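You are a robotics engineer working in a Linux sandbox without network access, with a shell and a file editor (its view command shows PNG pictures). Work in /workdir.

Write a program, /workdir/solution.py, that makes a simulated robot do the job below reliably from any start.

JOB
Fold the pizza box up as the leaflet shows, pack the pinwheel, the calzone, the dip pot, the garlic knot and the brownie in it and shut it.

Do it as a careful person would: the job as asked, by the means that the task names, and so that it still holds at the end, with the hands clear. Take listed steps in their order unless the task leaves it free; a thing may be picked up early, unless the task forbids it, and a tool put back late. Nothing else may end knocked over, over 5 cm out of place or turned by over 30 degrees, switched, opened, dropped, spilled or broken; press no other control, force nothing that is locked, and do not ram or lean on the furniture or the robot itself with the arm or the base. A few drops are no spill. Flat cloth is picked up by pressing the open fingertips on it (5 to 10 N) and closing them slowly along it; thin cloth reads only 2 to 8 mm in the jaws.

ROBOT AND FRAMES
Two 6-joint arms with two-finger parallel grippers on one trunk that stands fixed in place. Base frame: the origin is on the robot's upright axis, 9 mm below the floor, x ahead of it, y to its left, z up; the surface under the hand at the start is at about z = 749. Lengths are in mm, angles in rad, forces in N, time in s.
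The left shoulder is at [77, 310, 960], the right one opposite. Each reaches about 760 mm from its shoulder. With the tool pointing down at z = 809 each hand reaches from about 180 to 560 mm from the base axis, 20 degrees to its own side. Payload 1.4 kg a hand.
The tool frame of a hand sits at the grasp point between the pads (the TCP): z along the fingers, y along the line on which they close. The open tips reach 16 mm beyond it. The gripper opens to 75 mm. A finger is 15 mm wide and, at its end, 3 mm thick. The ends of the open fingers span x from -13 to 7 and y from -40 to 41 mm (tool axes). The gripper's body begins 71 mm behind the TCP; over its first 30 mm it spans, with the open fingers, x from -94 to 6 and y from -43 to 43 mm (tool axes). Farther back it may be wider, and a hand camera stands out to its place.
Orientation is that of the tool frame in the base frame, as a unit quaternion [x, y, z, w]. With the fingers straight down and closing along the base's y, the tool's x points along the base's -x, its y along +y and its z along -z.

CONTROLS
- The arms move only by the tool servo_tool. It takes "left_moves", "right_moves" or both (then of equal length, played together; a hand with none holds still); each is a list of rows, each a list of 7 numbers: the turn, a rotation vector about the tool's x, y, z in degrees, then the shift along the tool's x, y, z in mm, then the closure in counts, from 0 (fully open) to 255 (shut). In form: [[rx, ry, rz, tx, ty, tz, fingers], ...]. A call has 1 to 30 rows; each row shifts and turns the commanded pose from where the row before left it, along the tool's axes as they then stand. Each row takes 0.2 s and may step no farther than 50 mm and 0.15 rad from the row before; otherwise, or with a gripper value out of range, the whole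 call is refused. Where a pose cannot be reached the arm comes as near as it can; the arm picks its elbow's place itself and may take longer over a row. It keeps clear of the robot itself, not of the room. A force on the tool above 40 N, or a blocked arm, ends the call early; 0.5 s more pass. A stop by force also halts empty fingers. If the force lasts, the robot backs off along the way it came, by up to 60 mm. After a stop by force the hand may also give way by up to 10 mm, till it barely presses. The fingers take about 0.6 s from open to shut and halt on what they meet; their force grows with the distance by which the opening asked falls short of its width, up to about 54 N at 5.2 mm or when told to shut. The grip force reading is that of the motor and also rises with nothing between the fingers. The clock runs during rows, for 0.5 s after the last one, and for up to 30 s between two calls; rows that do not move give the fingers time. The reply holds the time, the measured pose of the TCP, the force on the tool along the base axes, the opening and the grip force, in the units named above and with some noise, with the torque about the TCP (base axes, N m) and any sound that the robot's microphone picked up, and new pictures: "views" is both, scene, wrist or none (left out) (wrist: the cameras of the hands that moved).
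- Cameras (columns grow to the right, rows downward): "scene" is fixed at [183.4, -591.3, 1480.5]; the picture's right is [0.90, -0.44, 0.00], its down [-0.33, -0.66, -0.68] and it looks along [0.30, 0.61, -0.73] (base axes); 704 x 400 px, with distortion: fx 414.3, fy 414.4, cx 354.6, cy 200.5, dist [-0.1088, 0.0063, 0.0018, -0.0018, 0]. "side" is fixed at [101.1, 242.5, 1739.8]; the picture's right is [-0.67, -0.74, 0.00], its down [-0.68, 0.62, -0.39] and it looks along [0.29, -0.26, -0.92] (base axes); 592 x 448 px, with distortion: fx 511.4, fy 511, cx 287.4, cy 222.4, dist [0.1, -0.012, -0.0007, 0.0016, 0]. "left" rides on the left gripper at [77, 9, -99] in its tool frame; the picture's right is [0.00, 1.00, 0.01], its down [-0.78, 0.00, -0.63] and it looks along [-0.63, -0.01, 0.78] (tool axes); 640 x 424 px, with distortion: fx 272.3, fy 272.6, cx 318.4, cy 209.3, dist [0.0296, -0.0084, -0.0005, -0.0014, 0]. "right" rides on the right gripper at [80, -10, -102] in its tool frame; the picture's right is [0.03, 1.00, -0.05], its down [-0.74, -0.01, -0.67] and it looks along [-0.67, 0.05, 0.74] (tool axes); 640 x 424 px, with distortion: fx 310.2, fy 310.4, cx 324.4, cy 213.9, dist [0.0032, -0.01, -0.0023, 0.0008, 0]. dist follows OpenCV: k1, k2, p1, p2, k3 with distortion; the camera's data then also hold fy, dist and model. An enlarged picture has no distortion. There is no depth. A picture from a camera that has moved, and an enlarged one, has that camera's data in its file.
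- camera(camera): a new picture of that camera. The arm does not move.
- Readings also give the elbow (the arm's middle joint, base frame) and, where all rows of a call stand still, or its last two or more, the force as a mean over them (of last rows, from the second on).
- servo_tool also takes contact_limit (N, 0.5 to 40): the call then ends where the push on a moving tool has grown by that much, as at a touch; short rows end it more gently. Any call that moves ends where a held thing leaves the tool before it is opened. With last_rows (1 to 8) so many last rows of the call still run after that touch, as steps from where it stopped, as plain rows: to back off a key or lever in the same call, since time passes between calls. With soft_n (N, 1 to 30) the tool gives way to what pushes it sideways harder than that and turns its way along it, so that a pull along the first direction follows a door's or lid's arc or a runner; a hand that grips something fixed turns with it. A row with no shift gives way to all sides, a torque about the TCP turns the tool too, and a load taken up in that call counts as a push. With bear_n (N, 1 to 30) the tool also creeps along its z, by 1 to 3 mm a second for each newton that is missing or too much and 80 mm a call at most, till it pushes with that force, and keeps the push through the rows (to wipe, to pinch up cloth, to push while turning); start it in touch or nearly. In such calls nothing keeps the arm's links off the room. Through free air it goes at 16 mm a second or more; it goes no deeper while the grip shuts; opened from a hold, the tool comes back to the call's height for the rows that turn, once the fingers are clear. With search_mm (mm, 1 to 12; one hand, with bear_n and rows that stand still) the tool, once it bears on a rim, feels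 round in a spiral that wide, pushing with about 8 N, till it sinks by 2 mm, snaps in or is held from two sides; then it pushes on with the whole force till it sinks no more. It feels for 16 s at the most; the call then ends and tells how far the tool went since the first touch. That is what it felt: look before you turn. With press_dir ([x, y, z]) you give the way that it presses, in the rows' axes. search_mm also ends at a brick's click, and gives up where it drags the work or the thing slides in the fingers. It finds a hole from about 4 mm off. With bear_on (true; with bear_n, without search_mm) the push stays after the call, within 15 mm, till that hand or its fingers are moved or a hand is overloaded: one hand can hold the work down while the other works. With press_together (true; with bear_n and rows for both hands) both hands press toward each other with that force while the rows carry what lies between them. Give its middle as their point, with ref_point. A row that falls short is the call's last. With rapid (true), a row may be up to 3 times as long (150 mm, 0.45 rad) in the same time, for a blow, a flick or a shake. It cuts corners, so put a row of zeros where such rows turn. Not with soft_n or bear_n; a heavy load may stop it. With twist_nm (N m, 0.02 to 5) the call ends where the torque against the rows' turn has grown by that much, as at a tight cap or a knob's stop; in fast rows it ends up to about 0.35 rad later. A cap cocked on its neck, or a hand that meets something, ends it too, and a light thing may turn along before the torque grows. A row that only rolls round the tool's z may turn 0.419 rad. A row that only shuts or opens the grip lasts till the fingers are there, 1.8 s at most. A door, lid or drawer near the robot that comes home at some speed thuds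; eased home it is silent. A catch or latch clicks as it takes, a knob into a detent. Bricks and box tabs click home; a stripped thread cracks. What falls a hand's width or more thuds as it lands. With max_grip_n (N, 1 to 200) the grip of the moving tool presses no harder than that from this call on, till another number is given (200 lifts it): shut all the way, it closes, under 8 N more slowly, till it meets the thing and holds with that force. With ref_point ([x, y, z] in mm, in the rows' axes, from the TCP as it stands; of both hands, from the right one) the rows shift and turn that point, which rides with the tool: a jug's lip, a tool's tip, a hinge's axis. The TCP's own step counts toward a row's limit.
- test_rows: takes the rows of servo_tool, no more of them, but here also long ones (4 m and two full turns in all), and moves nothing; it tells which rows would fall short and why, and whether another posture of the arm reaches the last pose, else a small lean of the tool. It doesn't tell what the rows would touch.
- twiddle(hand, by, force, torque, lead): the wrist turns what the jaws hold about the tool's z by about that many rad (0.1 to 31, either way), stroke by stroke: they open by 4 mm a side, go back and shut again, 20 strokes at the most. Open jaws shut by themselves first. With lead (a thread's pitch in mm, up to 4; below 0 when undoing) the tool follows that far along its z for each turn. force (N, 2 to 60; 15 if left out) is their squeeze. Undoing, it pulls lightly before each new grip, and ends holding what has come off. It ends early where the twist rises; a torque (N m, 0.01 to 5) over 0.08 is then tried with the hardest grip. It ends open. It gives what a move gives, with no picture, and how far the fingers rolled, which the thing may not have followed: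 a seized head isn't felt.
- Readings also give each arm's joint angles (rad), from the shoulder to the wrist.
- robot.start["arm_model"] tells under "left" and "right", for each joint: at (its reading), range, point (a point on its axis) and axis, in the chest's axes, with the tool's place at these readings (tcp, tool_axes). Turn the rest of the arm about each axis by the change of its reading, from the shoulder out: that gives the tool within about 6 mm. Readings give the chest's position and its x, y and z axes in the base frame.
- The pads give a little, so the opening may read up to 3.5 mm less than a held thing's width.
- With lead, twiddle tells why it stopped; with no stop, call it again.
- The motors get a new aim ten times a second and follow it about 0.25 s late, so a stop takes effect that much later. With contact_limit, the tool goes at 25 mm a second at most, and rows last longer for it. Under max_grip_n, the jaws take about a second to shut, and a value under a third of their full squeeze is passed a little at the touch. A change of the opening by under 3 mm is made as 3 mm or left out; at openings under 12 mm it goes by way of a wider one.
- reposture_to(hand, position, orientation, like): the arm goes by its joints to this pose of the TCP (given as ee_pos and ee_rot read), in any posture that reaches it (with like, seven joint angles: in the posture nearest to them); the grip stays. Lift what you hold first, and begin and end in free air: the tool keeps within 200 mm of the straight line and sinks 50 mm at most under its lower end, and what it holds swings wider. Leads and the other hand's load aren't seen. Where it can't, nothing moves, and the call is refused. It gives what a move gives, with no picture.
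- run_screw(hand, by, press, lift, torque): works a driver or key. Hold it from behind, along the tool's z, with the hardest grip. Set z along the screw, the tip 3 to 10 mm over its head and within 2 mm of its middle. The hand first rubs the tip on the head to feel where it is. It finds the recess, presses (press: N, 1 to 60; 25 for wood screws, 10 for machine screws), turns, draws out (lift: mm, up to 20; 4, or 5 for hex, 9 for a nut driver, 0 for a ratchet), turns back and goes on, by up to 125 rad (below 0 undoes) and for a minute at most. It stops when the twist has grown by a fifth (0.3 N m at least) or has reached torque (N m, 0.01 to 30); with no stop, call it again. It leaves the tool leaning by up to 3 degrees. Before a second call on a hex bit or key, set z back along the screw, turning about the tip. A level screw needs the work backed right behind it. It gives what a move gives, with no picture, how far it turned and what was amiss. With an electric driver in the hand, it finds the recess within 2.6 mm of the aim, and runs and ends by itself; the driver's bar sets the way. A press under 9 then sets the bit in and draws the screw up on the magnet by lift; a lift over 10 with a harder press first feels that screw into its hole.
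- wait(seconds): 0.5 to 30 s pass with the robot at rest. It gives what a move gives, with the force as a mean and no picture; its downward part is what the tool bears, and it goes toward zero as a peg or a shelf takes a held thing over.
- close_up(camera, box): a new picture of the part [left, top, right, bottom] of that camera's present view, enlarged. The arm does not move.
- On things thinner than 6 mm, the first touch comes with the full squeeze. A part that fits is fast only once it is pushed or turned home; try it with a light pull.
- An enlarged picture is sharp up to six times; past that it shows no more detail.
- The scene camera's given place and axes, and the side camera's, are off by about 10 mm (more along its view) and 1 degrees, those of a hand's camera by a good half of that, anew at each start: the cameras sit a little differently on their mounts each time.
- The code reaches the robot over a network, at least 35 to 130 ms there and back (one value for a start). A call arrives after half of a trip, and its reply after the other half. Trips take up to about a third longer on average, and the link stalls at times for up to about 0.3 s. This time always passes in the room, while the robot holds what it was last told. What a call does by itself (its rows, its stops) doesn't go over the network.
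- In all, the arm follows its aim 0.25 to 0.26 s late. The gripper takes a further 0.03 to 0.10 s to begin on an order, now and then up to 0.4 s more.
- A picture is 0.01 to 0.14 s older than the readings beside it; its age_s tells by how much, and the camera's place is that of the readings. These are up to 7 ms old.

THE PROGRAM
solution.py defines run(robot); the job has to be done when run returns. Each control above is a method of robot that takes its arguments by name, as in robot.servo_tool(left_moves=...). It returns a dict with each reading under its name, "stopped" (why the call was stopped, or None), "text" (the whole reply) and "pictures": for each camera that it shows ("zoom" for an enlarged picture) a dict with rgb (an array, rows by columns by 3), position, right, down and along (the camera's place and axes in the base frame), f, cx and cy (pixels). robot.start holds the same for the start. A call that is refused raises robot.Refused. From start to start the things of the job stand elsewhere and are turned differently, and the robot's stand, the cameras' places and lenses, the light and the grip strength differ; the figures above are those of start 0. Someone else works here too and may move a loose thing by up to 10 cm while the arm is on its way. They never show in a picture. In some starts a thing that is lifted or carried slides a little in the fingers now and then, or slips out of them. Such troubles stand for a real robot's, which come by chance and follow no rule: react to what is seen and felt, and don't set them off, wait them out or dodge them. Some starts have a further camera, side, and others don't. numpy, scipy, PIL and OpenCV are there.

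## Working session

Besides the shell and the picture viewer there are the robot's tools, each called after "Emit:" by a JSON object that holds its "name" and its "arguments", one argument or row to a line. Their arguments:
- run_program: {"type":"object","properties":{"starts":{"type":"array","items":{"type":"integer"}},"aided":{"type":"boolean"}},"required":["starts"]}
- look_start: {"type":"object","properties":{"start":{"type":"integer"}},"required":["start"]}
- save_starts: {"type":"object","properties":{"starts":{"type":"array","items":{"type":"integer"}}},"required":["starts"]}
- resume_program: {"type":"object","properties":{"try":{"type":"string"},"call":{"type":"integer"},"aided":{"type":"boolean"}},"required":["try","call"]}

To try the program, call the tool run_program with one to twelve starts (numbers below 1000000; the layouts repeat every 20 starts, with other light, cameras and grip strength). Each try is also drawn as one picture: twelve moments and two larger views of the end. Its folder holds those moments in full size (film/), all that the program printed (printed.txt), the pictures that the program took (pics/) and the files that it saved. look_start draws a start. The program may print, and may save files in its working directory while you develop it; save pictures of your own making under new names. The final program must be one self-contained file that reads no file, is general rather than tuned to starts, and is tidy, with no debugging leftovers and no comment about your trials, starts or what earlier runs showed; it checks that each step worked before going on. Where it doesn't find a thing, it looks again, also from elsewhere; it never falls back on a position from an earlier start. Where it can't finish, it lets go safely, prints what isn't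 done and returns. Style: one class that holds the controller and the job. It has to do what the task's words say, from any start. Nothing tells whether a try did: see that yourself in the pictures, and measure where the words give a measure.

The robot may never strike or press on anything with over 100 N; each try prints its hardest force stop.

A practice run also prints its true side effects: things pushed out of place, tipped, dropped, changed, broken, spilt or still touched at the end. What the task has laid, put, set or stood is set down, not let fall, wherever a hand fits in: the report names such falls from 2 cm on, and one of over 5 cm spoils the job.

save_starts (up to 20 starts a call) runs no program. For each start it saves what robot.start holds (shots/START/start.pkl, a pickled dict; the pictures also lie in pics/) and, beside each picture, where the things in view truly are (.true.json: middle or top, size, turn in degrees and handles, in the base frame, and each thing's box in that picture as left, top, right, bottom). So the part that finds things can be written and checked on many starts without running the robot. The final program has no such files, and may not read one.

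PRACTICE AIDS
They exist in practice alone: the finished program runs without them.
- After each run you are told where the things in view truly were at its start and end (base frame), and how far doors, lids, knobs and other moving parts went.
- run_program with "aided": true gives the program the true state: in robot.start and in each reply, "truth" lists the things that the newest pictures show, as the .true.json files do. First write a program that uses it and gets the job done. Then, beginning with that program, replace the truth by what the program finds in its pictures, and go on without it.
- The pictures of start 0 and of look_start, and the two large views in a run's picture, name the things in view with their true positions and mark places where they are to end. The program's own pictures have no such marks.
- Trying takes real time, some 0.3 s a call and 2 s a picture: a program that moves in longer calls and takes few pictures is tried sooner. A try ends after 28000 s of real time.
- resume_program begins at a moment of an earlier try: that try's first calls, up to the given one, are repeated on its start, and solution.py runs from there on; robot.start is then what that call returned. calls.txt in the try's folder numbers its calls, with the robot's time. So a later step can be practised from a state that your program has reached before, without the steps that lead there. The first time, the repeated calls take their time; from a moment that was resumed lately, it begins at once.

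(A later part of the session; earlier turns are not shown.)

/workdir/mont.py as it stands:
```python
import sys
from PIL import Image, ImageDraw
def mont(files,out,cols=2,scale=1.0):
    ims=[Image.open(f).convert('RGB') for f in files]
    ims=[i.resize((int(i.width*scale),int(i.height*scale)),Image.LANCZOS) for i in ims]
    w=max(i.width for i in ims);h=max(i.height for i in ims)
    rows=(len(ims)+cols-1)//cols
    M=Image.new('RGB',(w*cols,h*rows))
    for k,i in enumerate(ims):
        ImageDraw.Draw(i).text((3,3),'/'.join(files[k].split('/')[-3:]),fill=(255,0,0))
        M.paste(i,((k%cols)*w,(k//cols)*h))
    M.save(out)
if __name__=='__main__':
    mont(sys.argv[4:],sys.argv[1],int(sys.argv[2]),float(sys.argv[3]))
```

```bash
cd /workdir && ls && cat src/a_head.py
```

```text
build.py
dev
last.sh
mont.py
pics
runs
shots
solution.py
src
start0
"""Fold a pizza box from its flat blank, pack five pieces of food in it and shut it.

Lengths are in mm. The box frame has its origin on the table under the middle of the
base, x across the box (away from the robot), y toward the lid and z up.
"""
import cv2
import numpy as np
from scipy.ndimage import map_coordinates
from scipy.optimize import least_squares
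from scipy.spatial.transform import Rotation

SIDE = {"left": 1.0, "right": -1.0}
OTHER = {"left": "right", "right": "left"}
UP = np.array([0.0, 0.0, 1.0])
DOWN = np.diag([-1.0, 1.0, -1.0])
SHUT = 255

# The arms: link lengths, joint limits, joint stiffness (N m / rad) and friction (rad).
TCP = np.array([44.0, 0.0, 166.3])
TIP = np.array([1.5, 0.0, 15.0])
TIP_CORNERS = np.array([[6.3, -38.5, 14.2], [6.3, 38.5, 14.2]])
LOWER = np.array([-2.5, -1.5, 0.42, -1.535, -1.535, -2.059])
UPPER = np.array([2.5, 2.05, 3.05, 1.535, 1.535, 2.059])
STIFFNESS = np.array([80.0, 80.0, 80.0, 10.0, 10.0, 10.0])
FRICTION = np.radians([0.4, 1.3, 0.95, 1.25, 1.0, 0.72])

# What is unknown about an arm, each with its count and expected size.
ARM_ERRORS = {
    "lens": (3, 8.0), "aim": (3, 0.012), "zero": (6, 0.03), "foot": (3, 5.0),
    "lean": (3, 0.02), "sag": (6, np.radians([0, 0.06, 0.06, 0.4, 0.4, 0])),
    "play": (6, 0.002), "links": (4, 1.0),
}

# The blank: for each panel its parent, a point on its crease, the crease's axis and its outline.
CARD = 3.0


def mirrored(outline):
    return [(-x, y) for x, y in outline[::-1]]


def symmetric(half):
    return half + mirrored(half)


WALL = [(96.5, -98.2), (147.3, -98.2), (147.3, 98.2), (96.5, 98.2)]
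FRONT_EAR = [(99.5, -98.2), (99.5, -157.6), (135.2, -157.6), (145.3, -137.6), (145.3, -98.2)]
BACK_EAR = [(145.3, 98.2), (145.3, 136.4), (135.2, 156.4), (99.5, 156.4), (99.5, 98.2)]
WING = [(92.2, 159.0), (100.6, 160.8), (109.3, 166.1), (117.6, 175.4), (126.1, 188.9),
        (134.7, 205.8), (134.7, 321.5), (92.2, 338.3)]
SLOT = [(34.8, -97.0), (34.8, -92.4), (71.4, -92.4), (71.4, -97.0)]
PANELS = {
    "base": (None, (0, 0), (1, 0), symmetric([(96.5, -101.5), (96.5, 101.5)])),
    "far side": ("base", (96.5, 0), (0, -1), WALL),
    "near side": ("base", (-96.5, 0), (0, 1), mirrored(WALL)),
    "far front ear": ("far side", (122, -98.2), (-1, 0), FRONT_EAR),
    "near front ear": ("near side", (-122, -98.2), (-1, 0), mirrored(FRONT_EAR)),
    "far back ear": ("far side", (122, 98.2), (1, 0), BACK_EAR),
    "near back ear": ("near side", (-122, 98.2), (1, 0), mirrored(BACK_EAR)),
    "front wall": ("base", (0, -101.5), (-1, 0),
                   symmetric([(97.7, -152.6), (97.7, -107.0), (96.5, -101.5)])),
    "wall top": ("front wall", (0, -152.6), (-1, 0), symmetric([(93.5, -159.5), (93.5, -152.6)])),
    "inner wall": ("wall top", (0, -159.5), (-1, 0),
                   symmetric([(36.0, -207.8), (37.5, -210.8), (69.0, -210.8), (70.5, -207.8),
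                              (90.5, -207.8), (93.5, -159.5)])),
    "back wall": ("base", (0, 101.5), (1, 0), symmetric([(96.4, 101.5), (96.4, 152.6)])),
    "lid": ("back wall", (0, 152.6), (1, 0), symmetric([(92.2, 152.6), (92.2, 345.5)])),
    "far wing": ("lid", (92.2, 250), (0, -1), WING),
    "near wing": ("lid", (-92.2, 250), (0, 1), mirrored(WING)),
    "flap": ("lid", (0, 345.5), (1, 0), symmetric([(86.8, 345.5), (75.2, 387.8)])),
}


def rx(a):
    c, s = np.cos(a), np.sin(a)
    return np.array([[1, 0, 0], [0, c, -s], [0, s, c]])


def ry(a):
    c, s = np.cos(a), np.sin(a)
    return np.array([[c, 0, s], [0, 1, 0], [-s, 0, c]])


def rz(a):
    c, s = np.cos(a), np.sin(a)
    return np.array([[c, -s, 0], [s, c, 0], [0, 0, 1]])


def turned(vector):
    return cv2.Rodrigues(np.asarray(vector, float))[0]


def turn_of(matrix):
    return Rotation.from_matrix(matrix).as_rotvec()


def unit(v):
    return v / np.maximum(np.linalg.norm(v, axis=-1, keepdims=True), 1e-9)


def facing(heading, pitch=0.0, roll=0.0):
    """Fingers down, their straight edge toward heading; pitch swings the tips that way (degrees)."""
    heading, pitch, roll = np.radians([heading, pitch, roll])
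    return rz(heading + np.pi) @ DOWN @ ry(pitch) @ rx(roll)


def shoulder(hand):
    return np.array([60.0, 300.0 * SIDE[hand], 960.0])


def chain(hand, q, links=(0, 0, 0, 0)):
    """The fingertip's place, the tool's axes, and the places and axes of the six joints."""
    r0 = rz(q[0])
    r1, r2, r3 = (r0 @ ry(a) for a in np.cumsum(q[1:4]))
    r5 = r3 @ rx(q[4]) @ rz(q[5])
    places = np.cumsum([shoulder(hand), r0[:, 0] * (20 + links[0]), r1[:, 2] * (264 + links[1]),
                        r2 @ [-60, 0, 245 + links[2]], r3[:, 2] * (74 + links[3]), np.zeros(3)], 0)
    axes = np.array([UP, r0[:, 1], r0[:, 1], r0[:, 1], r3[:, 0], r5[:, 2]])
    return places[5] + r5 @ (TCP + TIP), r5, places, axes


def inverse(hand, tip, axes):
    """The joint angles for a pose of the fingertip; beyond reach the elbow leaves its range."""
    wrist = tip - axes @ (TCP + TIP) - shoulder(hand)
    swing = np.arctan2(wrist[1], wrist[0])
    m = rz(-swing) @ axes
    pitch = np.arctan2(m[0, 2], m[2, 2]) % (2 * np.pi)
    out = np.hypot(wrist[0], wrist[1]) - 20 - 74 * np.sin(pitch)
    rise = wrist[2] - 74 * np.cos(pitch)
    fore = np.hypot(60, 245)
    bend = np.arccos(np.clip((out ** 2 + rise ** 2 - 264 ** 2 - fore ** 2) / (2 * 264 * fore), -1, 1))
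    upper = np.arctan2(out, rise) - np.arctan2(fore * np.sin(bend), 264 + fore * np.cos(bend))
    elbow = bend + np.arctan2(60, 245)
    return np.array([swing, upper, elbow, pitch - upper - elbow,
                     -np.arcsin(np.clip(m[1, 2], -1, 1)), np.arctan2(m[1, 0], m[1, 1])])


def slack(q):
    """How far the nearest joint is from its limit."""
    return float(np.min(np.minimum(q - LOWER, UPPER - q)))


def joint_torques(hand, q, force):
    """The joint torques (N m) with which the fingertip exerts a force."""
    tip, _, places, axes = chain(hand, q)
    return np.cross(axes, tip - places) @ force / 1000


def gravity_torques(hand, q):
    _, r, places, axes = chain(hand, q)
    centres = np.array([places[0], (places[1] + places[2]) / 2, (places[2] + places[3]) / 2,
                        places[4], places[4] + 10 * r[:, 2], places[4] + 75 * r[:, 2]])
    weights = 9.81 * np.array([0, 1.47, 0.98, 0.47, 0.4, 0.6])
    beyond = np.cumsum((weights[:, None] * centres)[::-1], 0)[::-1]
    levers = beyond - np.cumsum(weights[::-1])[::-1, None] * places
    return (axes[:, 1] * levers[:, 0] - axes[:, 0] * levers[:, 1]) / 1000


def true_pose(hand, q, errors, lag=0.0, load=None):
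    """Where the fingertip truly is when the motors read q."""
    load = gravity_torques(hand, q) if load is None else load
    q = q + errors["zero"] + errors["sag"] * load + errors["play"] * lag
    tip, axes, _, _ = chain(hand, q, errors["links"])
    lean = turned(errors["lean"])
    return lean @ (tip - shoulder(hand)) + shoulder(hand) + errors["foot"], lean @ axes


def unpack_errors(vector):
    errors, at = {}, 0
    for name, (count, size) in ARM_ERRORS.items():
        errors[name] = vector[at:at + count] * size
        at += count
    return errors


def between(start, stops, step, turn):
    """Poses from start through the stops, at most step (mm) and turn (rad) apart."""
    p, r = start[:2]
    poses = []
    for stop in stops:
        p1, r1 = np.asarray(stop[0], float), stop[1]
        vector = turn_of(r.T @ r1)
        n = max(1, int(np.ceil(max(np.linalg.norm(p1 - p) / step, np.linalg.norm(vector) / turn))))
        poses += [(p + (p1 - p) * k / n, r @ turned(vector * k / n), *stop[2:]) for k in range(1, n + 1)]
        p, r = p1, r1
    return poses


def panel_frames(box):
    """For each panel the turn and shift that take it from the flat blank to where it is."""
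    frames = {"base": (rz(np.radians(box["yaw"])), np.array([box["x"], box["y"], box["z"]]))}
    for name, (parent, point, axis, _) in PANELS.items():
        if parent:
            r0, t0 = frames[parent]
            fold = turned(np.radians(box[name]) * np.array([*axis, 0.0]))
            pivot = np.array([*point, CARD / 2])
            frames[name] = (r0 @ fold, t0 + r0 @ (pivot - fold @ pivot))
    return frames


def project(view, points):
    """The pixels of points in a view, and which of them lie in the picture."""
    d = (np.asarray(points, float) - view["position"]) @ view["axes"]
    depth = np.maximum(d[..., 2], 1.0)
    x, y = np.clip(d[..., 0] / depth, -2, 2), np.clip(d[..., 1] / depth, -2, 2)
    k1, k2, p1, p2, _ = view["dist"]
    r2 = x * x + y * y
    k = 1 + k1 * r2 + k2 * r2 * r2
    u = view["cx"] + view["f"] * (x * k + 2 * p1 * x * y + p2 * (r2 + 2 * x * x))
    v = view["cy"] + view["fy"] * (y * k + p1 * (r2 + 2 * y * y) + 2 * p2 * x * y)
    rows, columns = view["rgb"].shape[:2]
    corner = (max(view["cx"], columns - view["cx"]) ** 2 + max(view["cy"], rows - view["cy"]) ** 2)
    inside = (d[..., 2] > 20) & (r2 < 1.6 * corner / view["f"] ** 2)
    return np.stack([u, v], -1), inside & (u > 3) & (u < columns - 4) & (v > 3) & (v < rows - 4)


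def sample(image, pixels, order=1):
    return map_coordinates(image, [pixels[..., 1], pixels[..., 0]], order=order, mode="nearest")


def cut_edges(step=3.0):
    """Points along the cut edges of the flat blank, with their outward normals and panels."""
    outlines = [(name, panel[3]) for name, panel in PANELS.items()]
    shapes = [np.float32(outline) for _, outline in outlines]
    points, normals, owners = [], [], []
    for index, (name, outline) in enumerate(outlines + [("base", SLOT), ("base", mirrored(SLOT))]):
        corners = np.array(outline)
        for a, b in zip(corners, np.roll(corners, -1, 0)):
            length, along = np.linalg.norm(b - a), unit(b - a)
            normal = np.array([along[1], -along[0]])
            for s in np.linspace(2, length - 2, int(max(length - 1.5, 0) / step)):
                point = a + along * s
                beside = tuple(map(float, point + 0.7 * normal))
                if index >= len(shapes) or all(cv2.pointPolygonTest(o, beside, False) < 0 for o in shapes):
                    points.append([*point, CARD])
                    normals.append([*normal, 0.0])
                    owners.append(name)
    return np.array(points), np.array(normals), np.array(owners)


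EDGE_POINTS, EDGE_NORMALS, EDGE_OWNERS = cut_edges()
```

```bash
cd /workdir && cat src/b_motion.py && cat build.py && cat dev/devrun.py && cat dev/x2.py && cat last.sh
```

```text
class PizzaBoxJob:
    """The controller of the two arms and the job itself."""

    def __init__(self, robot):
        self.robot = robot
        self.reading = robot.start
        self.grip = {hand: 0 for hand in SIDE}
        self.command = {hand: chain(hand, self.joints(hand))[:2] for hand in SIDE}
        self.errors = {hand: unpack_errors(np.zeros(34)) for hand in SIDE}
        self.friction = {hand: FRICTION.copy() for hand in SIDE}
        self.bias = {hand: np.zeros(6) for hand in SIDE}
        self.fixed, self.mount = {}, {}
        for name, picture in robot.start["pictures"].items():
            view = self.as_view(name, picture)
            if name in SIDE:
                tip, axes = self.command[name]
                self.mount[name] = (axes.T @ (view["position"] - tip), axes.T @ view["axes"])
            else:
                self.fixed[name] = view
        self.box = dict.fromkeys([*PANELS, "x", "y", "z", "yaw"], 0.0)

    # ------------------------------------------------------------------ moving

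    def joints(self, hand):
        """The motors' angles, sharpened by the finer reading of the tool's place."""
        j, s = self.reading[hand + "_joint angles"], -SIDE[hand]
        q = np.array([s * j[0], j[1], j[3], j[4], s * (j[5] - np.pi / 2), s * j[6]])
        axes = chain(hand, q)[1]
        fine = inverse(hand, self.reading[hand + "_ee_pos"] + axes @ TIP, axes)
        return fine if np.max(np.abs(fine - q)) < 0.02 else q

    def lag(self, hand):
        """How far each motor is from its command."""
        return self.joints(hand) - inverse(hand, *self.command[hand])

    def pose(self, hand):
        """The true place of the fingertip and the true axes of the tool."""
        lag = np.clip(self.lag(hand) / (0.5 * FRICTION), -1, 1)
        return true_pose(hand, self.joints(hand), self.errors[hand], lag)

    def motor_angles(self, hand, tip, axes):
        """What the motors read when the fingertip truly has this pose."""
        errors = self.errors[hand]
        back = turned(errors["lean"]).T
        tip, axes = back @ (tip - shoulder(hand) - errors["foot"]) + shoulder(hand), back @ axes
        q = inverse(hand, tip, axes)
        q = inverse(hand, tip + chain(hand, q)[0] - chain(hand, q, errors["links"])[0], axes)
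        return q - errors["zero"] - errors["sag"] * gravity_torques(hand, q)

    def play(self, tracks, **options):
        """Send lists of commanded joint angles, one entry a row, to one or both arms."""
        rows, poses = {}, {}
        for hand, track in tracks.items():
            self.note("OUT OF RANGE", hand, np.degrees(min(track, key=slack))) if min(map(slack, track)) < -0.03 else 0
            stops = [chain(hand, np.clip(q, LOWER - [0, 0, 0.12, 0, 0, 0], UPPER))[:2] for q in track]
            poses[hand] = between(self.command[hand], stops, 46, 0.145)
        count = max(map(len, poses.values()))
        for first in range(0, count, 30):
            for hand in tracks:
                rows[hand + "_moves"] = []
                for index in range(first, min(first + 30, count)):
                    (p0, r0), (p1, r1) = self.command[hand], poses[hand][min(index, len(poses[hand]) - 1)]
                    shift = r0.T @ (p1 - r1 @ TIP - p0) + TIP
                    row = [*np.degrees(turn_of(r0.T @ r1)), *shift]
                    rows[hand + "_moves"].append([*map(float, row), int(self.grip[hand])])
                    self.command[hand] = (p1, r1)
            self.reading = self.robot.servo_tool(**rows, **options)
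            if self.reading["stopped"]:
                for hand in tracks:
                    self.command[hand] = chain(hand, self.joints(hand))[:2]
                return False
        return True

    def lead(self, hand, q, way):
        """What a command needs beyond q for joints that move that way (-1 to 1) to get there."""
        friction = self.friction[hand].copy()
        friction[1] *= 0.3 + 0.075 * abs(gravity_torques(hand, q)[1])
        return friction * way + self.bias[hand]

    def track(self, hand, stops, step, rest):
        """Commands that take the fingertip through stops: (place, axes) or (place, axes, force)."""
        q0, way, track = self.joints(hand), np.zeros(6), []
        for tip, axes, *force in between(self.pose(hand), stops, step, min(0.12, step / 100)):
            q = self.motor_angles(hand, tip, axes)
            way = np.clip(way + (q - q0) / np.radians(0.15), -1, 1)
            push = joint_torques(hand, q, force[0]) / STIFFNESS if force else 0.0
            track.append(q + self.lead(hand, q, way) + push)
            q0 = q
        return track + track[-1:] * rest

    def move(self, step=30, rest=0, **ways):
        return self.play({hand: self.track(hand, stops, step, rest) for hand, stops in ways.items()})

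    def swing(self, rest=0, **goals):
        """Go to poses in free air along straight lines of the joints."""
        tracks = {}
        for hand, (tip, axes) in goals.items():
            q0, q1 = self.joints(hand), self.motor_angles(hand, tip, axes)
            start = self.pose(hand)
            count = int(max(np.linalg.norm(tip - start[0]) / 32, np.max(np.abs(q1 - q0)) / 0.12)) + 1
            stops = []
            for share in np.linspace(0, 1, count + 1)[1:]:
                p, r = true_pose(hand, q0 + (q1 - q0) * share, self.errors[hand])
                p[2] = max(p[2], min(start[0][2], tip[2]))
                stops.append((p, r))
            tracks[hand] = self.track(hand, stops, 44, rest)
        return self.play(tracks)

    def parking(self, hand):
        return (np.array([230.0, 520.0 * SIDE[hand], 990.0]), facing(180 + 40 * SIDE[hand]))

    def park(self, *hands):
        self.swing(**{hand: self.parking(hand) for hand in hands})

    def at(self, x, y, z):
        """A point of the box frame in the base frame."""
        return self.along([x, y, z]) + [self.box["x"], self.box["y"], self.box["z"]]

    def along(self, vector):
        """A direction or axes of the box frame in the base frame."""
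        return rz(np.radians(self.box["yaw"])) @ np.asarray(vector, float)
"""build.py EXP [RUN MARK]: dev build.  build.py final: the final program."""
import sys,glob,pickle,base64,zlib,re
src=''.join(open(f).read() for f in sorted(glob.glob('/workdir/src/*.py')))
if sys.argv[1]=='final':
    src=''.join(l for l in src.splitlines(True) if not re.match(r'\s*self\.(note|keep|mark|tr|shot)\(',l))
else:
    st=''
    if len(sys.argv)>2:
        d=glob.glob(f'/workdir/runs/{sys.argv[2]}*')[0]; k=pickle.load(open(d+'/kept.pkl','rb'))['mark '+sys.argv[3]]
        print('resume',d.split('/')[-1],'call',k['n']); st=base64.b64encode(zlib.compress(pickle.dumps(k))).decode()
    src+=f'\nSTATE={st!r}\n'+open('/workdir/dev/devrun.py').read()+open(f'/workdir/dev/{sys.argv[1]}.py').read()
compile(src,'solution.py','exec'); open('/workdir/solution.py','w').write(src)


import pickle, time, base64, zlib, traceback, copy
np.set_printoptions(precision=1, suppress=True, linewidth=220)
TRUE = {'left side':'near side','right side':'far side','left front ear':'near front ear','right front ear':'far front ear','left back ear':'near back ear','right back ear':'far back ear','front wall':'front wall','wall top':'wall top','inner wall':'inner wall','back wall':'back wall','lid':'lid','left lid wing':'near wing','right lid wing':'far wing','lid flap':'flap'}
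def strip(o):
    if isinstance(o, dict): return {k: (np.zeros(v.shape[:2]+(0,), np.uint8) if k == 'rgb' else strip(v)) for k, v in o.items()}
    if isinstance(o, (list, tuple)): return type(o)(strip(v) for v in o)
    return copy.deepcopy(o)
def fmt(v):
    if isinstance(v, (float, np.floating)): return '%.2f' % v if abs(v) < 10 else '%.1f' % v
    if isinstance(v, dict): return '{' + ', '.join(f'{k}: {fmt(x)}' for k, x in v.items()) + '}'
    if isinstance(v, (list, tuple)): return '[' + ', '.join(fmt(x) for x in v) + ']'
    return str(v)
class Tap:
    def __init__(s, robot):
        s.r = robot; s.start = robot.start; s.Refused = robot.Refused; s.n = 0; s.log = []; s.truth = {}; s.job = None
    def __getattr__(s, name):
        f = getattr(s.r, name)
        def g(**k):
            r = f(**k); s.n += 1
            for t in r.get('truth') or []: s.truth[t['name']] = {**t, 'n': s.n}
            s.log.append({**strip(r), 'n': s.n, 'call': name, 'state': s.job.state() if r.get('pictures') else None, 'cmd': dict(s.job.command)})
            extra = [l for l in r['text'].split('\n') if name == 'servo_tool' and not l.startswith(('clock', 'left_', 'right_', 'chest', 'left joints', 'right joints'))]
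            if r.get('stopped') or extra: s.job.note('!!', r.get('stopped'), extra)
            return r
        return g
class Dev(PizzaBoxJob):
    def __init__(s, robot):
        t = Tap(robot); t.job = s; s.kept = {}; s.out = open('notes.txt', 'w')
        super().__init__(t)
        if STATE:
            st = pickle.loads(zlib.decompress(base64.b64decode(STATE))); t.n = st.pop('n'); s.__dict__.update(st)
    def state(s): return {**strip({k: v for k, v in s.__dict__.items() if k not in ('robot', 'kept', 'out')}), 'n': s.robot.n}
    def note(s, *a): print(f'[{s.robot.n} {s.reading["clock"]:.0f}s]', *map(fmt, a), file=s.out, flush=True)
    def keep(s, k, v): s.kept[k] = strip(v)
    def mark(s, k): s.kept['mark ' + k] = s.state(); s.note('MARK', k)
    def local(s, h): return rz(-np.radians(s.box['yaw'])) @ (s.pose(h)[0] - s.at(0, 0, 0))
    def tr(s, tag='', pic=False):
        if pic: s.shot()
        T = s.robot.truth; n = s.robot.n
        if 'pizza box' not in T: return
        b = T['pizza box']; short = lambda k: ''.join(w[0] for w in k.split()) if k not in ('front wall', 'lid', 'flap') else k.split()[0]
        s.note(tag, 'L', s.local('left'), 'R', s.local('right'), 'T', *['%d' % v for v in b['centre']], 'yaw %d' % b['yaw'], ('tilt %s' % b['tilt']) if b.get('tilt') else '', '?' if b['n'] != n else '',
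               ' '.join('%s=%d%s' % (short(v), T['pizza box ' + k]['now'], '' if T['pizza box ' + k]['n'] == n else '?') for k, v in TRUE.items() if 'pizza box ' + k in T and abs(T['pizza box ' + k]['now']) > .5))
    def shot(s, p=(0, 0, 20), w=420, cams=('scene', 'side')):
        for c in cams:
            v = s.fixed[c]; P = s.at(*p); (u, vv), _ = project(v, P); r = v['f'] * w / 2 / np.linalg.norm(P - v['position']); H, W = v['rgb'].shape[:2]
            s.robot.close_up(camera=c, box=[int(max(0, u - r)), int(max(0, vv - r * .7)), int(min(W, u + r)), int(min(H, vv + r * .7))])
def run(robot):
    j = Dev(robot)
    try: experiment(j)
    except Exception: j.note(traceback.format_exc()); print(traceback.format_exc()[-600:])
    pickle.dump(j.robot.log, open('log.pkl', 'wb')); pickle.dump(j.kept, open('kept.pkl', 'wb'))
def force(j,h):
    q=j.joints(h); tip,_,P,A=chain(h,q); J=np.cross(A,tip-P)/1000; w=1/(FRICTION*STIFFNESS)
    return rz(-np.radians(j.box['yaw']))@np.linalg.lstsq(J*w[:,None],-(j.lag(h)+j.bias[h])*STIFFNESS*w,rcond=None)[0]
def experiment(j):
    RR=j.along(ry(np.radians(10))@facing(270,-20)); F=RR[:,1]*37.5*np.sign(RR[0,1])
    for f in (4,7,9):
        j.move(step=3,rest=1,right=[(j.at(147.3,-60,2)-F,RR,j.along([-f,0,-2]))]); j.tr('push %d'%f); j.note(force(j,'right'),j.reading['right_contact_force'])
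    for aa in ([10,20],[30,40],[50,60],[70,80]):
        w=[]
        for a in np.radians(aa):
            d=np.array([np.cos(a),0,np.sin(a)]); w.append((j.at(*([96.5,-60,2]+50.8*d))-F,RR,j.along(-8*d+1.5*np.cross(d,[0,1,0]))))
        j.move(step=5,rest=0,right=w); j.tr('arc %d'%np.degrees(a)); j.note(force(j,'right'),j.reading['right_contact_force'])
    j.shot((100,-70,30),300); j.look('right'); j.mark('up')
#!/bin/bash
# last.sh [n pics] [cols] [scale]: notes of the newest run, montage of its last pictures in pics/m.png
d=$(ls -d /workdir/runs/*/ | sort | tail -1); echo $d; cat $d/notes.txt | cut -c1-${W:-260}
[ -n "$1" ] && python3 /workdir/mont.py /workdir/pics/m.png ${2:-2} ${3:-0.7} $(ls $d/pics/*${K:-zoom}.png | sort -V | tail -$1)
```

```bash
cd /workdir && cat src/c_calib.py && cat dev/lib.py && ls dev runs
```

```text
    # ------------------------------------------------------------------ pictures

    @staticmethod
    def as_view(name, picture):
        axes = np.stack([picture["right"], picture["down"], picture["along"]], 1)
        return {"name": name, "rgb": np.asarray(picture["rgb"]), "axes": turned(turn_of(axes)),
                "position": np.array(picture["position"], float), "f": picture["f"],
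                "fy": picture.get("fy", picture["f"]), "cx": picture["cx"], "cy": picture["cy"],
                "dist": np.array(picture.get("dist", np.zeros(5)), float)}

    def camera_pose(self, hand, tip, axes, errors):
        lens, aim = self.mount[hand]
        return tip + axes @ (lens + errors["lens"]), axes @ turned(errors["aim"]) @ aim

    def look(self, name):
        """A new picture, with the camera's place as well as it is known."""
        view = self.as_view(name, self.robot.camera(camera=name)["pictures"][name])
        if name in SIDE:
            view["position"], view["axes"] = self.camera_pose(name, *self.pose(name), self.errors[name])
        else:
            view["position"], view["axes"] = self.fixed[name]["position"], self.fixed[name]["axes"]
        return view

    # ------------------------------------------------------------------ calibration on the flat blank

    def find_blank(self, views, table):
        """Set the box's pose to where the outline of the flat blank fits the views best."""
        cell = 4.0
        xs, ys = np.arange(-150, 950, cell), np.arange(-800, 900, cell)
        grid = np.stack([*np.meshgrid(xs, ys, indexing="ij"), np.full((len(xs), len(ys)), table)], -1)
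        best = (-np.inf, None)
        for view in views:
            pixels, inside = project(view, grid)
            plan = np.log(sample(view["rgb"].min(2).astype(np.float32), pixels) + 40)
            plan = cv2.GaussianBlur(plan, (0, 0), 1.2)
            slope = np.stack(np.gradient(plan), -1)
            slope = np.float32(slope / (np.linalg.norm(slope, axis=-1, keepdims=True) + 0.02) * inside[..., None])
            for yaw in np.arange(-60, 60.1, 1.5):
                r = rz(np.radians(yaw))[:2, :2]
                cells = np.round(EDGE_POINTS[:, :2] @ r.T / cell).astype(int)
                low = cells.min(0)
                pattern = np.zeros((*(cells.max(0) - low + 1), 2), np.float32)
                np.add.at(pattern, tuple((cells - low).T), -EDGE_NORMALS[:, :2] @ r.T)
                _, score, _, (j, i) = cv2.minMaxLoc(cv2.matchTemplate(slope, pattern, cv2.TM_CCORR))
                if score > best[0]:
                    best = (score, {"x": xs[i - low[0]], "y": ys[j - low[1]], "z": table - CARD, "yaw": yaw})
        self.box.update(best[1])
        return best[0] / len(EDGE_POINTS)

    def fit_camera(self, view, doubt):
        """The camera's pose in the box frame from the flat blank's outline; doubt is in degrees."""
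        turn = self.along(np.eye(3))
        first = turn.T @ (view["position"] - self.at(0, 0, 0))
        view = {**view, "position": first, "axes": turn.T @ view["axes"]}
        light = view["rgb"].min(2).astype(np.float32)
        pixels, inside = project(view, EDGE_POINTS - 12 * EDGE_NORMALS)
        if inside.sum() < 60:
            return None
        white = np.percentile(sample(light, pixels[inside]), 75)
        dark = cv2.morphologyEx(np.uint8(view["rgb"].max(2) < 0.3 * white), cv2.MORPH_OPEN, np.ones((9, 9)))
        free = 1 - cv2.dilate(dark, np.ones((9, 9)))
        soft = cv2.GaussianBlur(np.clip(light / white, 0.5, 0.9), (0, 0), 2.5)
        scale = 0.015 * np.linalg.norm(EDGE_POINTS - first, axis=1, keepdims=True)
        pairs = np.stack([EDGE_POINTS - scale * EDGE_NORMALS, EDGE_POINTS + scale * EDGE_NORMALS])[:, ::3]

        def contrast(axes):
            pixels, inside = project({**view, "axes": axes}, pairs)
            values = sample(soft, pixels)
            return np.sum(np.clip(values[0] - values[1], -0.15, 0.15) * inside.all(0) * sample(free, pixels[1], 0))

        steps = np.radians(np.linspace(-doubt, doubt, int(doubt / 1.2) * 2 + 1))
        view["axes"] = max((view["axes"] @ turned([a, b, c]) for a in steps for b in steps
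                            for c in 0.7 * steps[::2]), key=contrast)
        light = cv2.GaussianBlur(light, (0, 0), 0.7)

        def shifted(x):
            return {**view, "position": view["position"] + x[:3], "axes": view["axes"] @ turned(x[3:] / 200)}

        for reach in (14, 10, 7, 4, 3, 2, 2)[0 if doubt > 4 else 2:]:
            pixels, inside = project(view, EDGE_POINTS)
            along = unit(project(view, EDGE_POINTS + 0.5 * np.cross(UP, EDGE_NORMALS))[0] - pixels)
            normals = along[:, ::-1] * [-1, 1]
            offsets, strength = self.strongest_edge(light, pixels, normals, reach)
            found = pixels + normals * offsets[:, None]
            inside &= sample(free, found, 0) > 0
            use = inside & (strength > 0.03 * white)
            if use.sum() < 60:
                return None

            def misfit(x):
                miss = np.sum((project(shifted(x), EDGE_POINTS[use])[0] - found[use]) * normals[use], 1)
                return np.r_[miss, (view["position"] + x[:3] - first) / 30]

            fit = least_squares(misfit, np.zeros(6), loss="cauchy", f_scale=reach / 5)
            view = shifted(fit.x)
        share = np.sum(np.abs(fit.fun[:-3]) < 0.8) / inside.sum()
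        if share < 0.6:
            return None
        spread = np.linalg.inv(fit.jac.T @ fit.jac / 0.6 ** 2 + 1e-4 * np.eye(6)) + 0.3 ** 2 * np.eye(6)
        return {**view, "weight": np.linalg.inv(np.linalg.cholesky(spread)), "white": white, "share": share}

    @staticmethod
    def strongest_edge(image, pixels, normals, reach):
        """How far along each normal the image darkens most steeply, and by how much."""
        steps = np.arange(-reach - 1, reach + 1.01, 0.5)
        profiles = sample(image, pixels[:, None] + normals[:, None] * steps[:, None], 3)
        drops = profiles[:, :-2] - profiles[:, 2:]
        best, rows = drops[:, 1:-1].argmax(1) + 1, np.arange(len(pixels))
        before, peak, after = drops[rows, best - 1], drops[rows, best], drops[rows, best + 1]
        fine = np.clip(0.25 * (before - after) / np.minimum(before - 2 * peak + after, -1e-6), -0.5, 0.5)
        return steps[best + 1] + fine, peak * (peak >= np.maximum(before, after))

    def find_fingertips(self, hand, view):
        """The pixels of those open fingertips that show against a bright ground."""
        lens, aim = self.mount[hand]
        guesses, _ = project({**view, "position": lens, "axes": aim}, TIP_CORNERS - TIP)
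        roots, _ = project({**view, "position": lens, "axes": aim}, [[0, -47, -45], [0, 47, -45]])
        light = cv2.resize(view["rgb"].max(2).astype(np.float32), None, fx=3, fy=3, interpolation=cv2.INTER_CUBIC)
        tips = []
        for index, (guess, root) in enumerate(zip(np.int32(guesses * 3), np.int32(roots * 3))):
            left, top = guess[0] - 180, max(guess[1] - 180, 0)
            window = light[top:root[1], left:left + 360]
            black = np.percentile(window, 4)
            _, labels, stats, _ = cv2.connectedComponentsWithStats(np.uint8(window < 0.55 * black + 0.45 * view["white"]))
            if len(stats) < 2:
                continue
            ys, xs = np.nonzero(labels == 1 + stats[1:, 4].argmax())
            if ys.min() > 10 and np.ptp(xs[ys < ys.min() + 45]) < 75:
                tips.append((index, (np.array([left + xs[ys < ys.min() + 5].mean() + 0.5, top + ys.min()])) / 3 - 0.5))
        return tips

    def calibration_poses(self, hand, view, count):
        """Varied poses above the blank from which the hand's camera sees much of its outline."""
        random, options = np.random.default_rng(0), []
        for _ in range(3000):
            tip = self.at(*random.uniform([-140, -200, 60], [140, 300, 150]))
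            axes = facing(*random.uniform([0, -35, -35], [360, 10, 35]))
            q = self.motor_angles(hand, tip, axes)
            lens, aim = self.camera_pose(hand, tip, axes, self.errors[hand])
            if slack(q) < 0.1 or min(lens[0], (tip + axes @ [-95, 0, -90])[0], chain(hand, q)[2][4, 0]) < 210:
                continue
            pixels, inside = project({**view, "position": lens, "axes": aim}, self.along(EDGE_POINTS.T).T + self.at(0, 0, 0))
            if np.sum(inside & (pixels[:, 1] < 290)) > 230:
                options.append((q, tip, axes))
        angles = np.array([option[0] for option in options])
        scaled = angles / angles.std(0)
        chosen = [int(np.argmin(np.linalg.norm(scaled - scaled.mean(0), axis=1)))]
        while len(chosen) < count:
            chosen.append(int(np.argmax(np.linalg.norm(scaled[:, None] - scaled[chosen], axis=2).min(1))))
        return [options[k][1:] for k in sorted(chosen, key=lambda k: angles[k, 5] * SIDE[hand])]

    def survey(self, hand):
        """Look at the flat blank from many poses; note what each tells about the arm."""
        shots, tips, lags = [], [], []
        self.grip[hand] = 0
        for tip, axes in self.calibration_poses(hand, self.look(hand), 12):
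            before = self.joints(hand)
            self.swing(rest=3, **{hand: (tip, axes)})
            q = self.joints(hand)
            lags.append((q - before, self.lag(hand), gravity_torques(hand, q)))
            shot = self.fit_camera(self.look(hand), 9)
            if shot:
                shots.append({**shot, "q": q, "lag": np.clip(self.lag(hand) / (0.5 * FRICTION), -1, 1),
                              "load": gravity_torques(hand, q)})
                tips += self.find_fingertips(hand, shot)
        self.park(hand)
        moved, lag, load = np.array(lags).transpose(1, 2, 0)
        for j in range(6):
            way = np.sign(moved[j]) * (0.3 + 0.075 * np.abs(load[j]) if j == 1 else 1)
            use = np.abs(moved[j]) > 0.03
            rows = np.r_[np.c_[way, np.ones(len(way))][use], [[1, 0], [0, 1.5]]]
            fit = np.linalg.lstsq(rows, np.r_[-lag[j][use], FRICTION[j], 0], rcond=None)[0]
            self.friction[hand][j], self.bias[hand][j] = fit
        return shots, {k: np.median([p for i, p in tips if i == k], 0) for k in {i for i, _ in tips}}

    def adjust(self, shots, tips, fixed):
        """Fit the errors of both arms and the blank's pose to all that the cameras saw."""
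        keys = ("x", "y", "z", "yaw")

        def miss(shot, position, axes, x):
            turn = rz(np.radians(x[3])).T
            return np.r_[turn @ (position - x[:3]) - shot["position"],
                         200 * cv2.Rodrigues(shot["axes"].T @ turn @ axes)[0][:, 0]]

        def arm_misfit(hand, x, vector):
            errors, parts = unpack_errors(vector), [vector]
            for shot in shots[hand]:
                pose = true_pose(hand, shot["q"], errors, shot["lag"], shot["load"])
                parts.append(shot["weight"] @ miss(shot, *self.camera_pose(hand, *pose, errors), x))
            lens, aim = self.camera_pose(hand, TIP, np.eye(3), errors)
            pixels, _ = project({**shots[hand][0], "position": lens, "axes": aim}, TIP_CORNERS)
            return np.concatenate(parts + [(pixels[k] - seen) / 0.7 for k, seen in tips[hand].items()])

        def misfit(x):
            parts = [arm_misfit("left", x, x[4:38]), arm_misfit("right", x, x[38:])]
            for name, shot in fixed.items():
                parts.append(miss(shot, self.fixed[name]["position"], self.fixed[name]["axes"], x) / [12, 12, 12, 3, 3, 3])
            return np.concatenate(parts)

        x = least_squares(misfit, np.r_[[self.box[k] for k in keys], np.zeros(68)], max_nfev=8, method="trf").x
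        fit = least_squares(misfit, x, loss="soft_l1", f_scale=2.5, max_nfev=8)
        self.box.update(zip(keys, fit.x))
        self.errors = {"left": unpack_errors(fit.x[4:38]), "right": unpack_errors(fit.x[38:])}
        for name, shot in fixed.items():
            self.fixed[name].update(position=self.at(*shot["position"]), axes=self.along(shot["axes"]))
        return float(np.sqrt(np.mean(fit.fun ** 2)))

    def calibrate(self):
        """Find the blank and use it to measure how the arms and cameras truly stand."""
        self.park(*SIDE)
        fixed, places = {}, []
        for name in self.fixed:
            view = self.look(name)
            self.find_blank([view], 745.0)
            if shot := self.fit_camera(view, 3):
                fixed[name] = shot
                turn = view["axes"] @ shot["axes"].T
                places.append([*(view["position"] - turn @ shot["position"]), np.degrees(np.arctan2(turn[1, 0], turn[0, 0]))])
        self.box.update(zip(("x", "y", "z", "yaw"), np.mean(places, 0)))
        self.note("blank", places, {n: s["share"] for n, s in fixed.items()})
        shots, tips = {}, {}
        for hand in SIDE:
            shots[hand], tips[hand] = self.survey(hand)
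            self.note(hand, np.array([s["share"] for s in shots[hand]]), tips[hand], np.degrees(self.friction[hand]), np.degrees(self.bias[hand]))
        rms = self.adjust(shots, tips, fixed)
        self.note("adjusted", rms, [self.box[k] for k in ("x", "y", "z", "yaw")])
        self.keep("cal", (shots, tips, fixed))
import glob,pickle,json,os,sys
exec(''.join(open(f).read() for f in sorted(glob.glob('/workdir/src/*.py'))))
np.set_printoptions(precision=2,suppress=True,linewidth=200)
PizzaBoxJob.note=lambda s,*a:print(*a)
PizzaBoxJob.keep=PizzaBoxJob.mark=PizzaBoxJob.tr=lambda s,*a,**k:None
class Fake:
    def __init__(s,st): s.start=st
def from_start(n): return PizzaBoxJob(Fake(pickle.load(open(f'/workdir/shots/{n}/start.pkl','rb'))))
def true_start(n):
    return {t['name']:t for f in glob.glob(f'/workdir/shots/{n}/pics/*.true.json') for t in json.load(open(f))['things']}
def rundir(run): return glob.glob(f'/workdir/runs/{run}*')[0]
def kept(run): return pickle.load(open(rundir(run)+'/kept.pkl','rb'))
def from_state(st):
    import copy
    j=PizzaBoxJob.__new__(PizzaBoxJob); j.__dict__.update(copy.deepcopy(st)); return j
def load(run):
    d=rundir(run); log=pickle.load(open(d+'/log.pkl','rb'))
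    fs=[f for f in sorted(glob.glob(d+'/pics/*.png'),key=lambda f:int(os.path.basename(f).split('_')[0])) if '/000_' not in f][::-1]
    for e in log[::-1]:
        for k,p in (e.get('pictures') or {}).items():
            f=next(f for f in fs if f.endswith(k+'.png')); fs.remove(f)
            p['rgb']=cv2.imread(f)[:,:,::-1].copy(); p['file']=f
    return log
dev:
cal004.pkl
ctl.py
devrun.py
e1.py
e2.py
e3.py
fit0.py
kin.py
lib.py
mod0.py
util.py
x1.py
x2.py

runs:
002_start0
004_start7
005_start7
006_start7
007_start7
008_start4
009_start4
010_start4
011_start4
```

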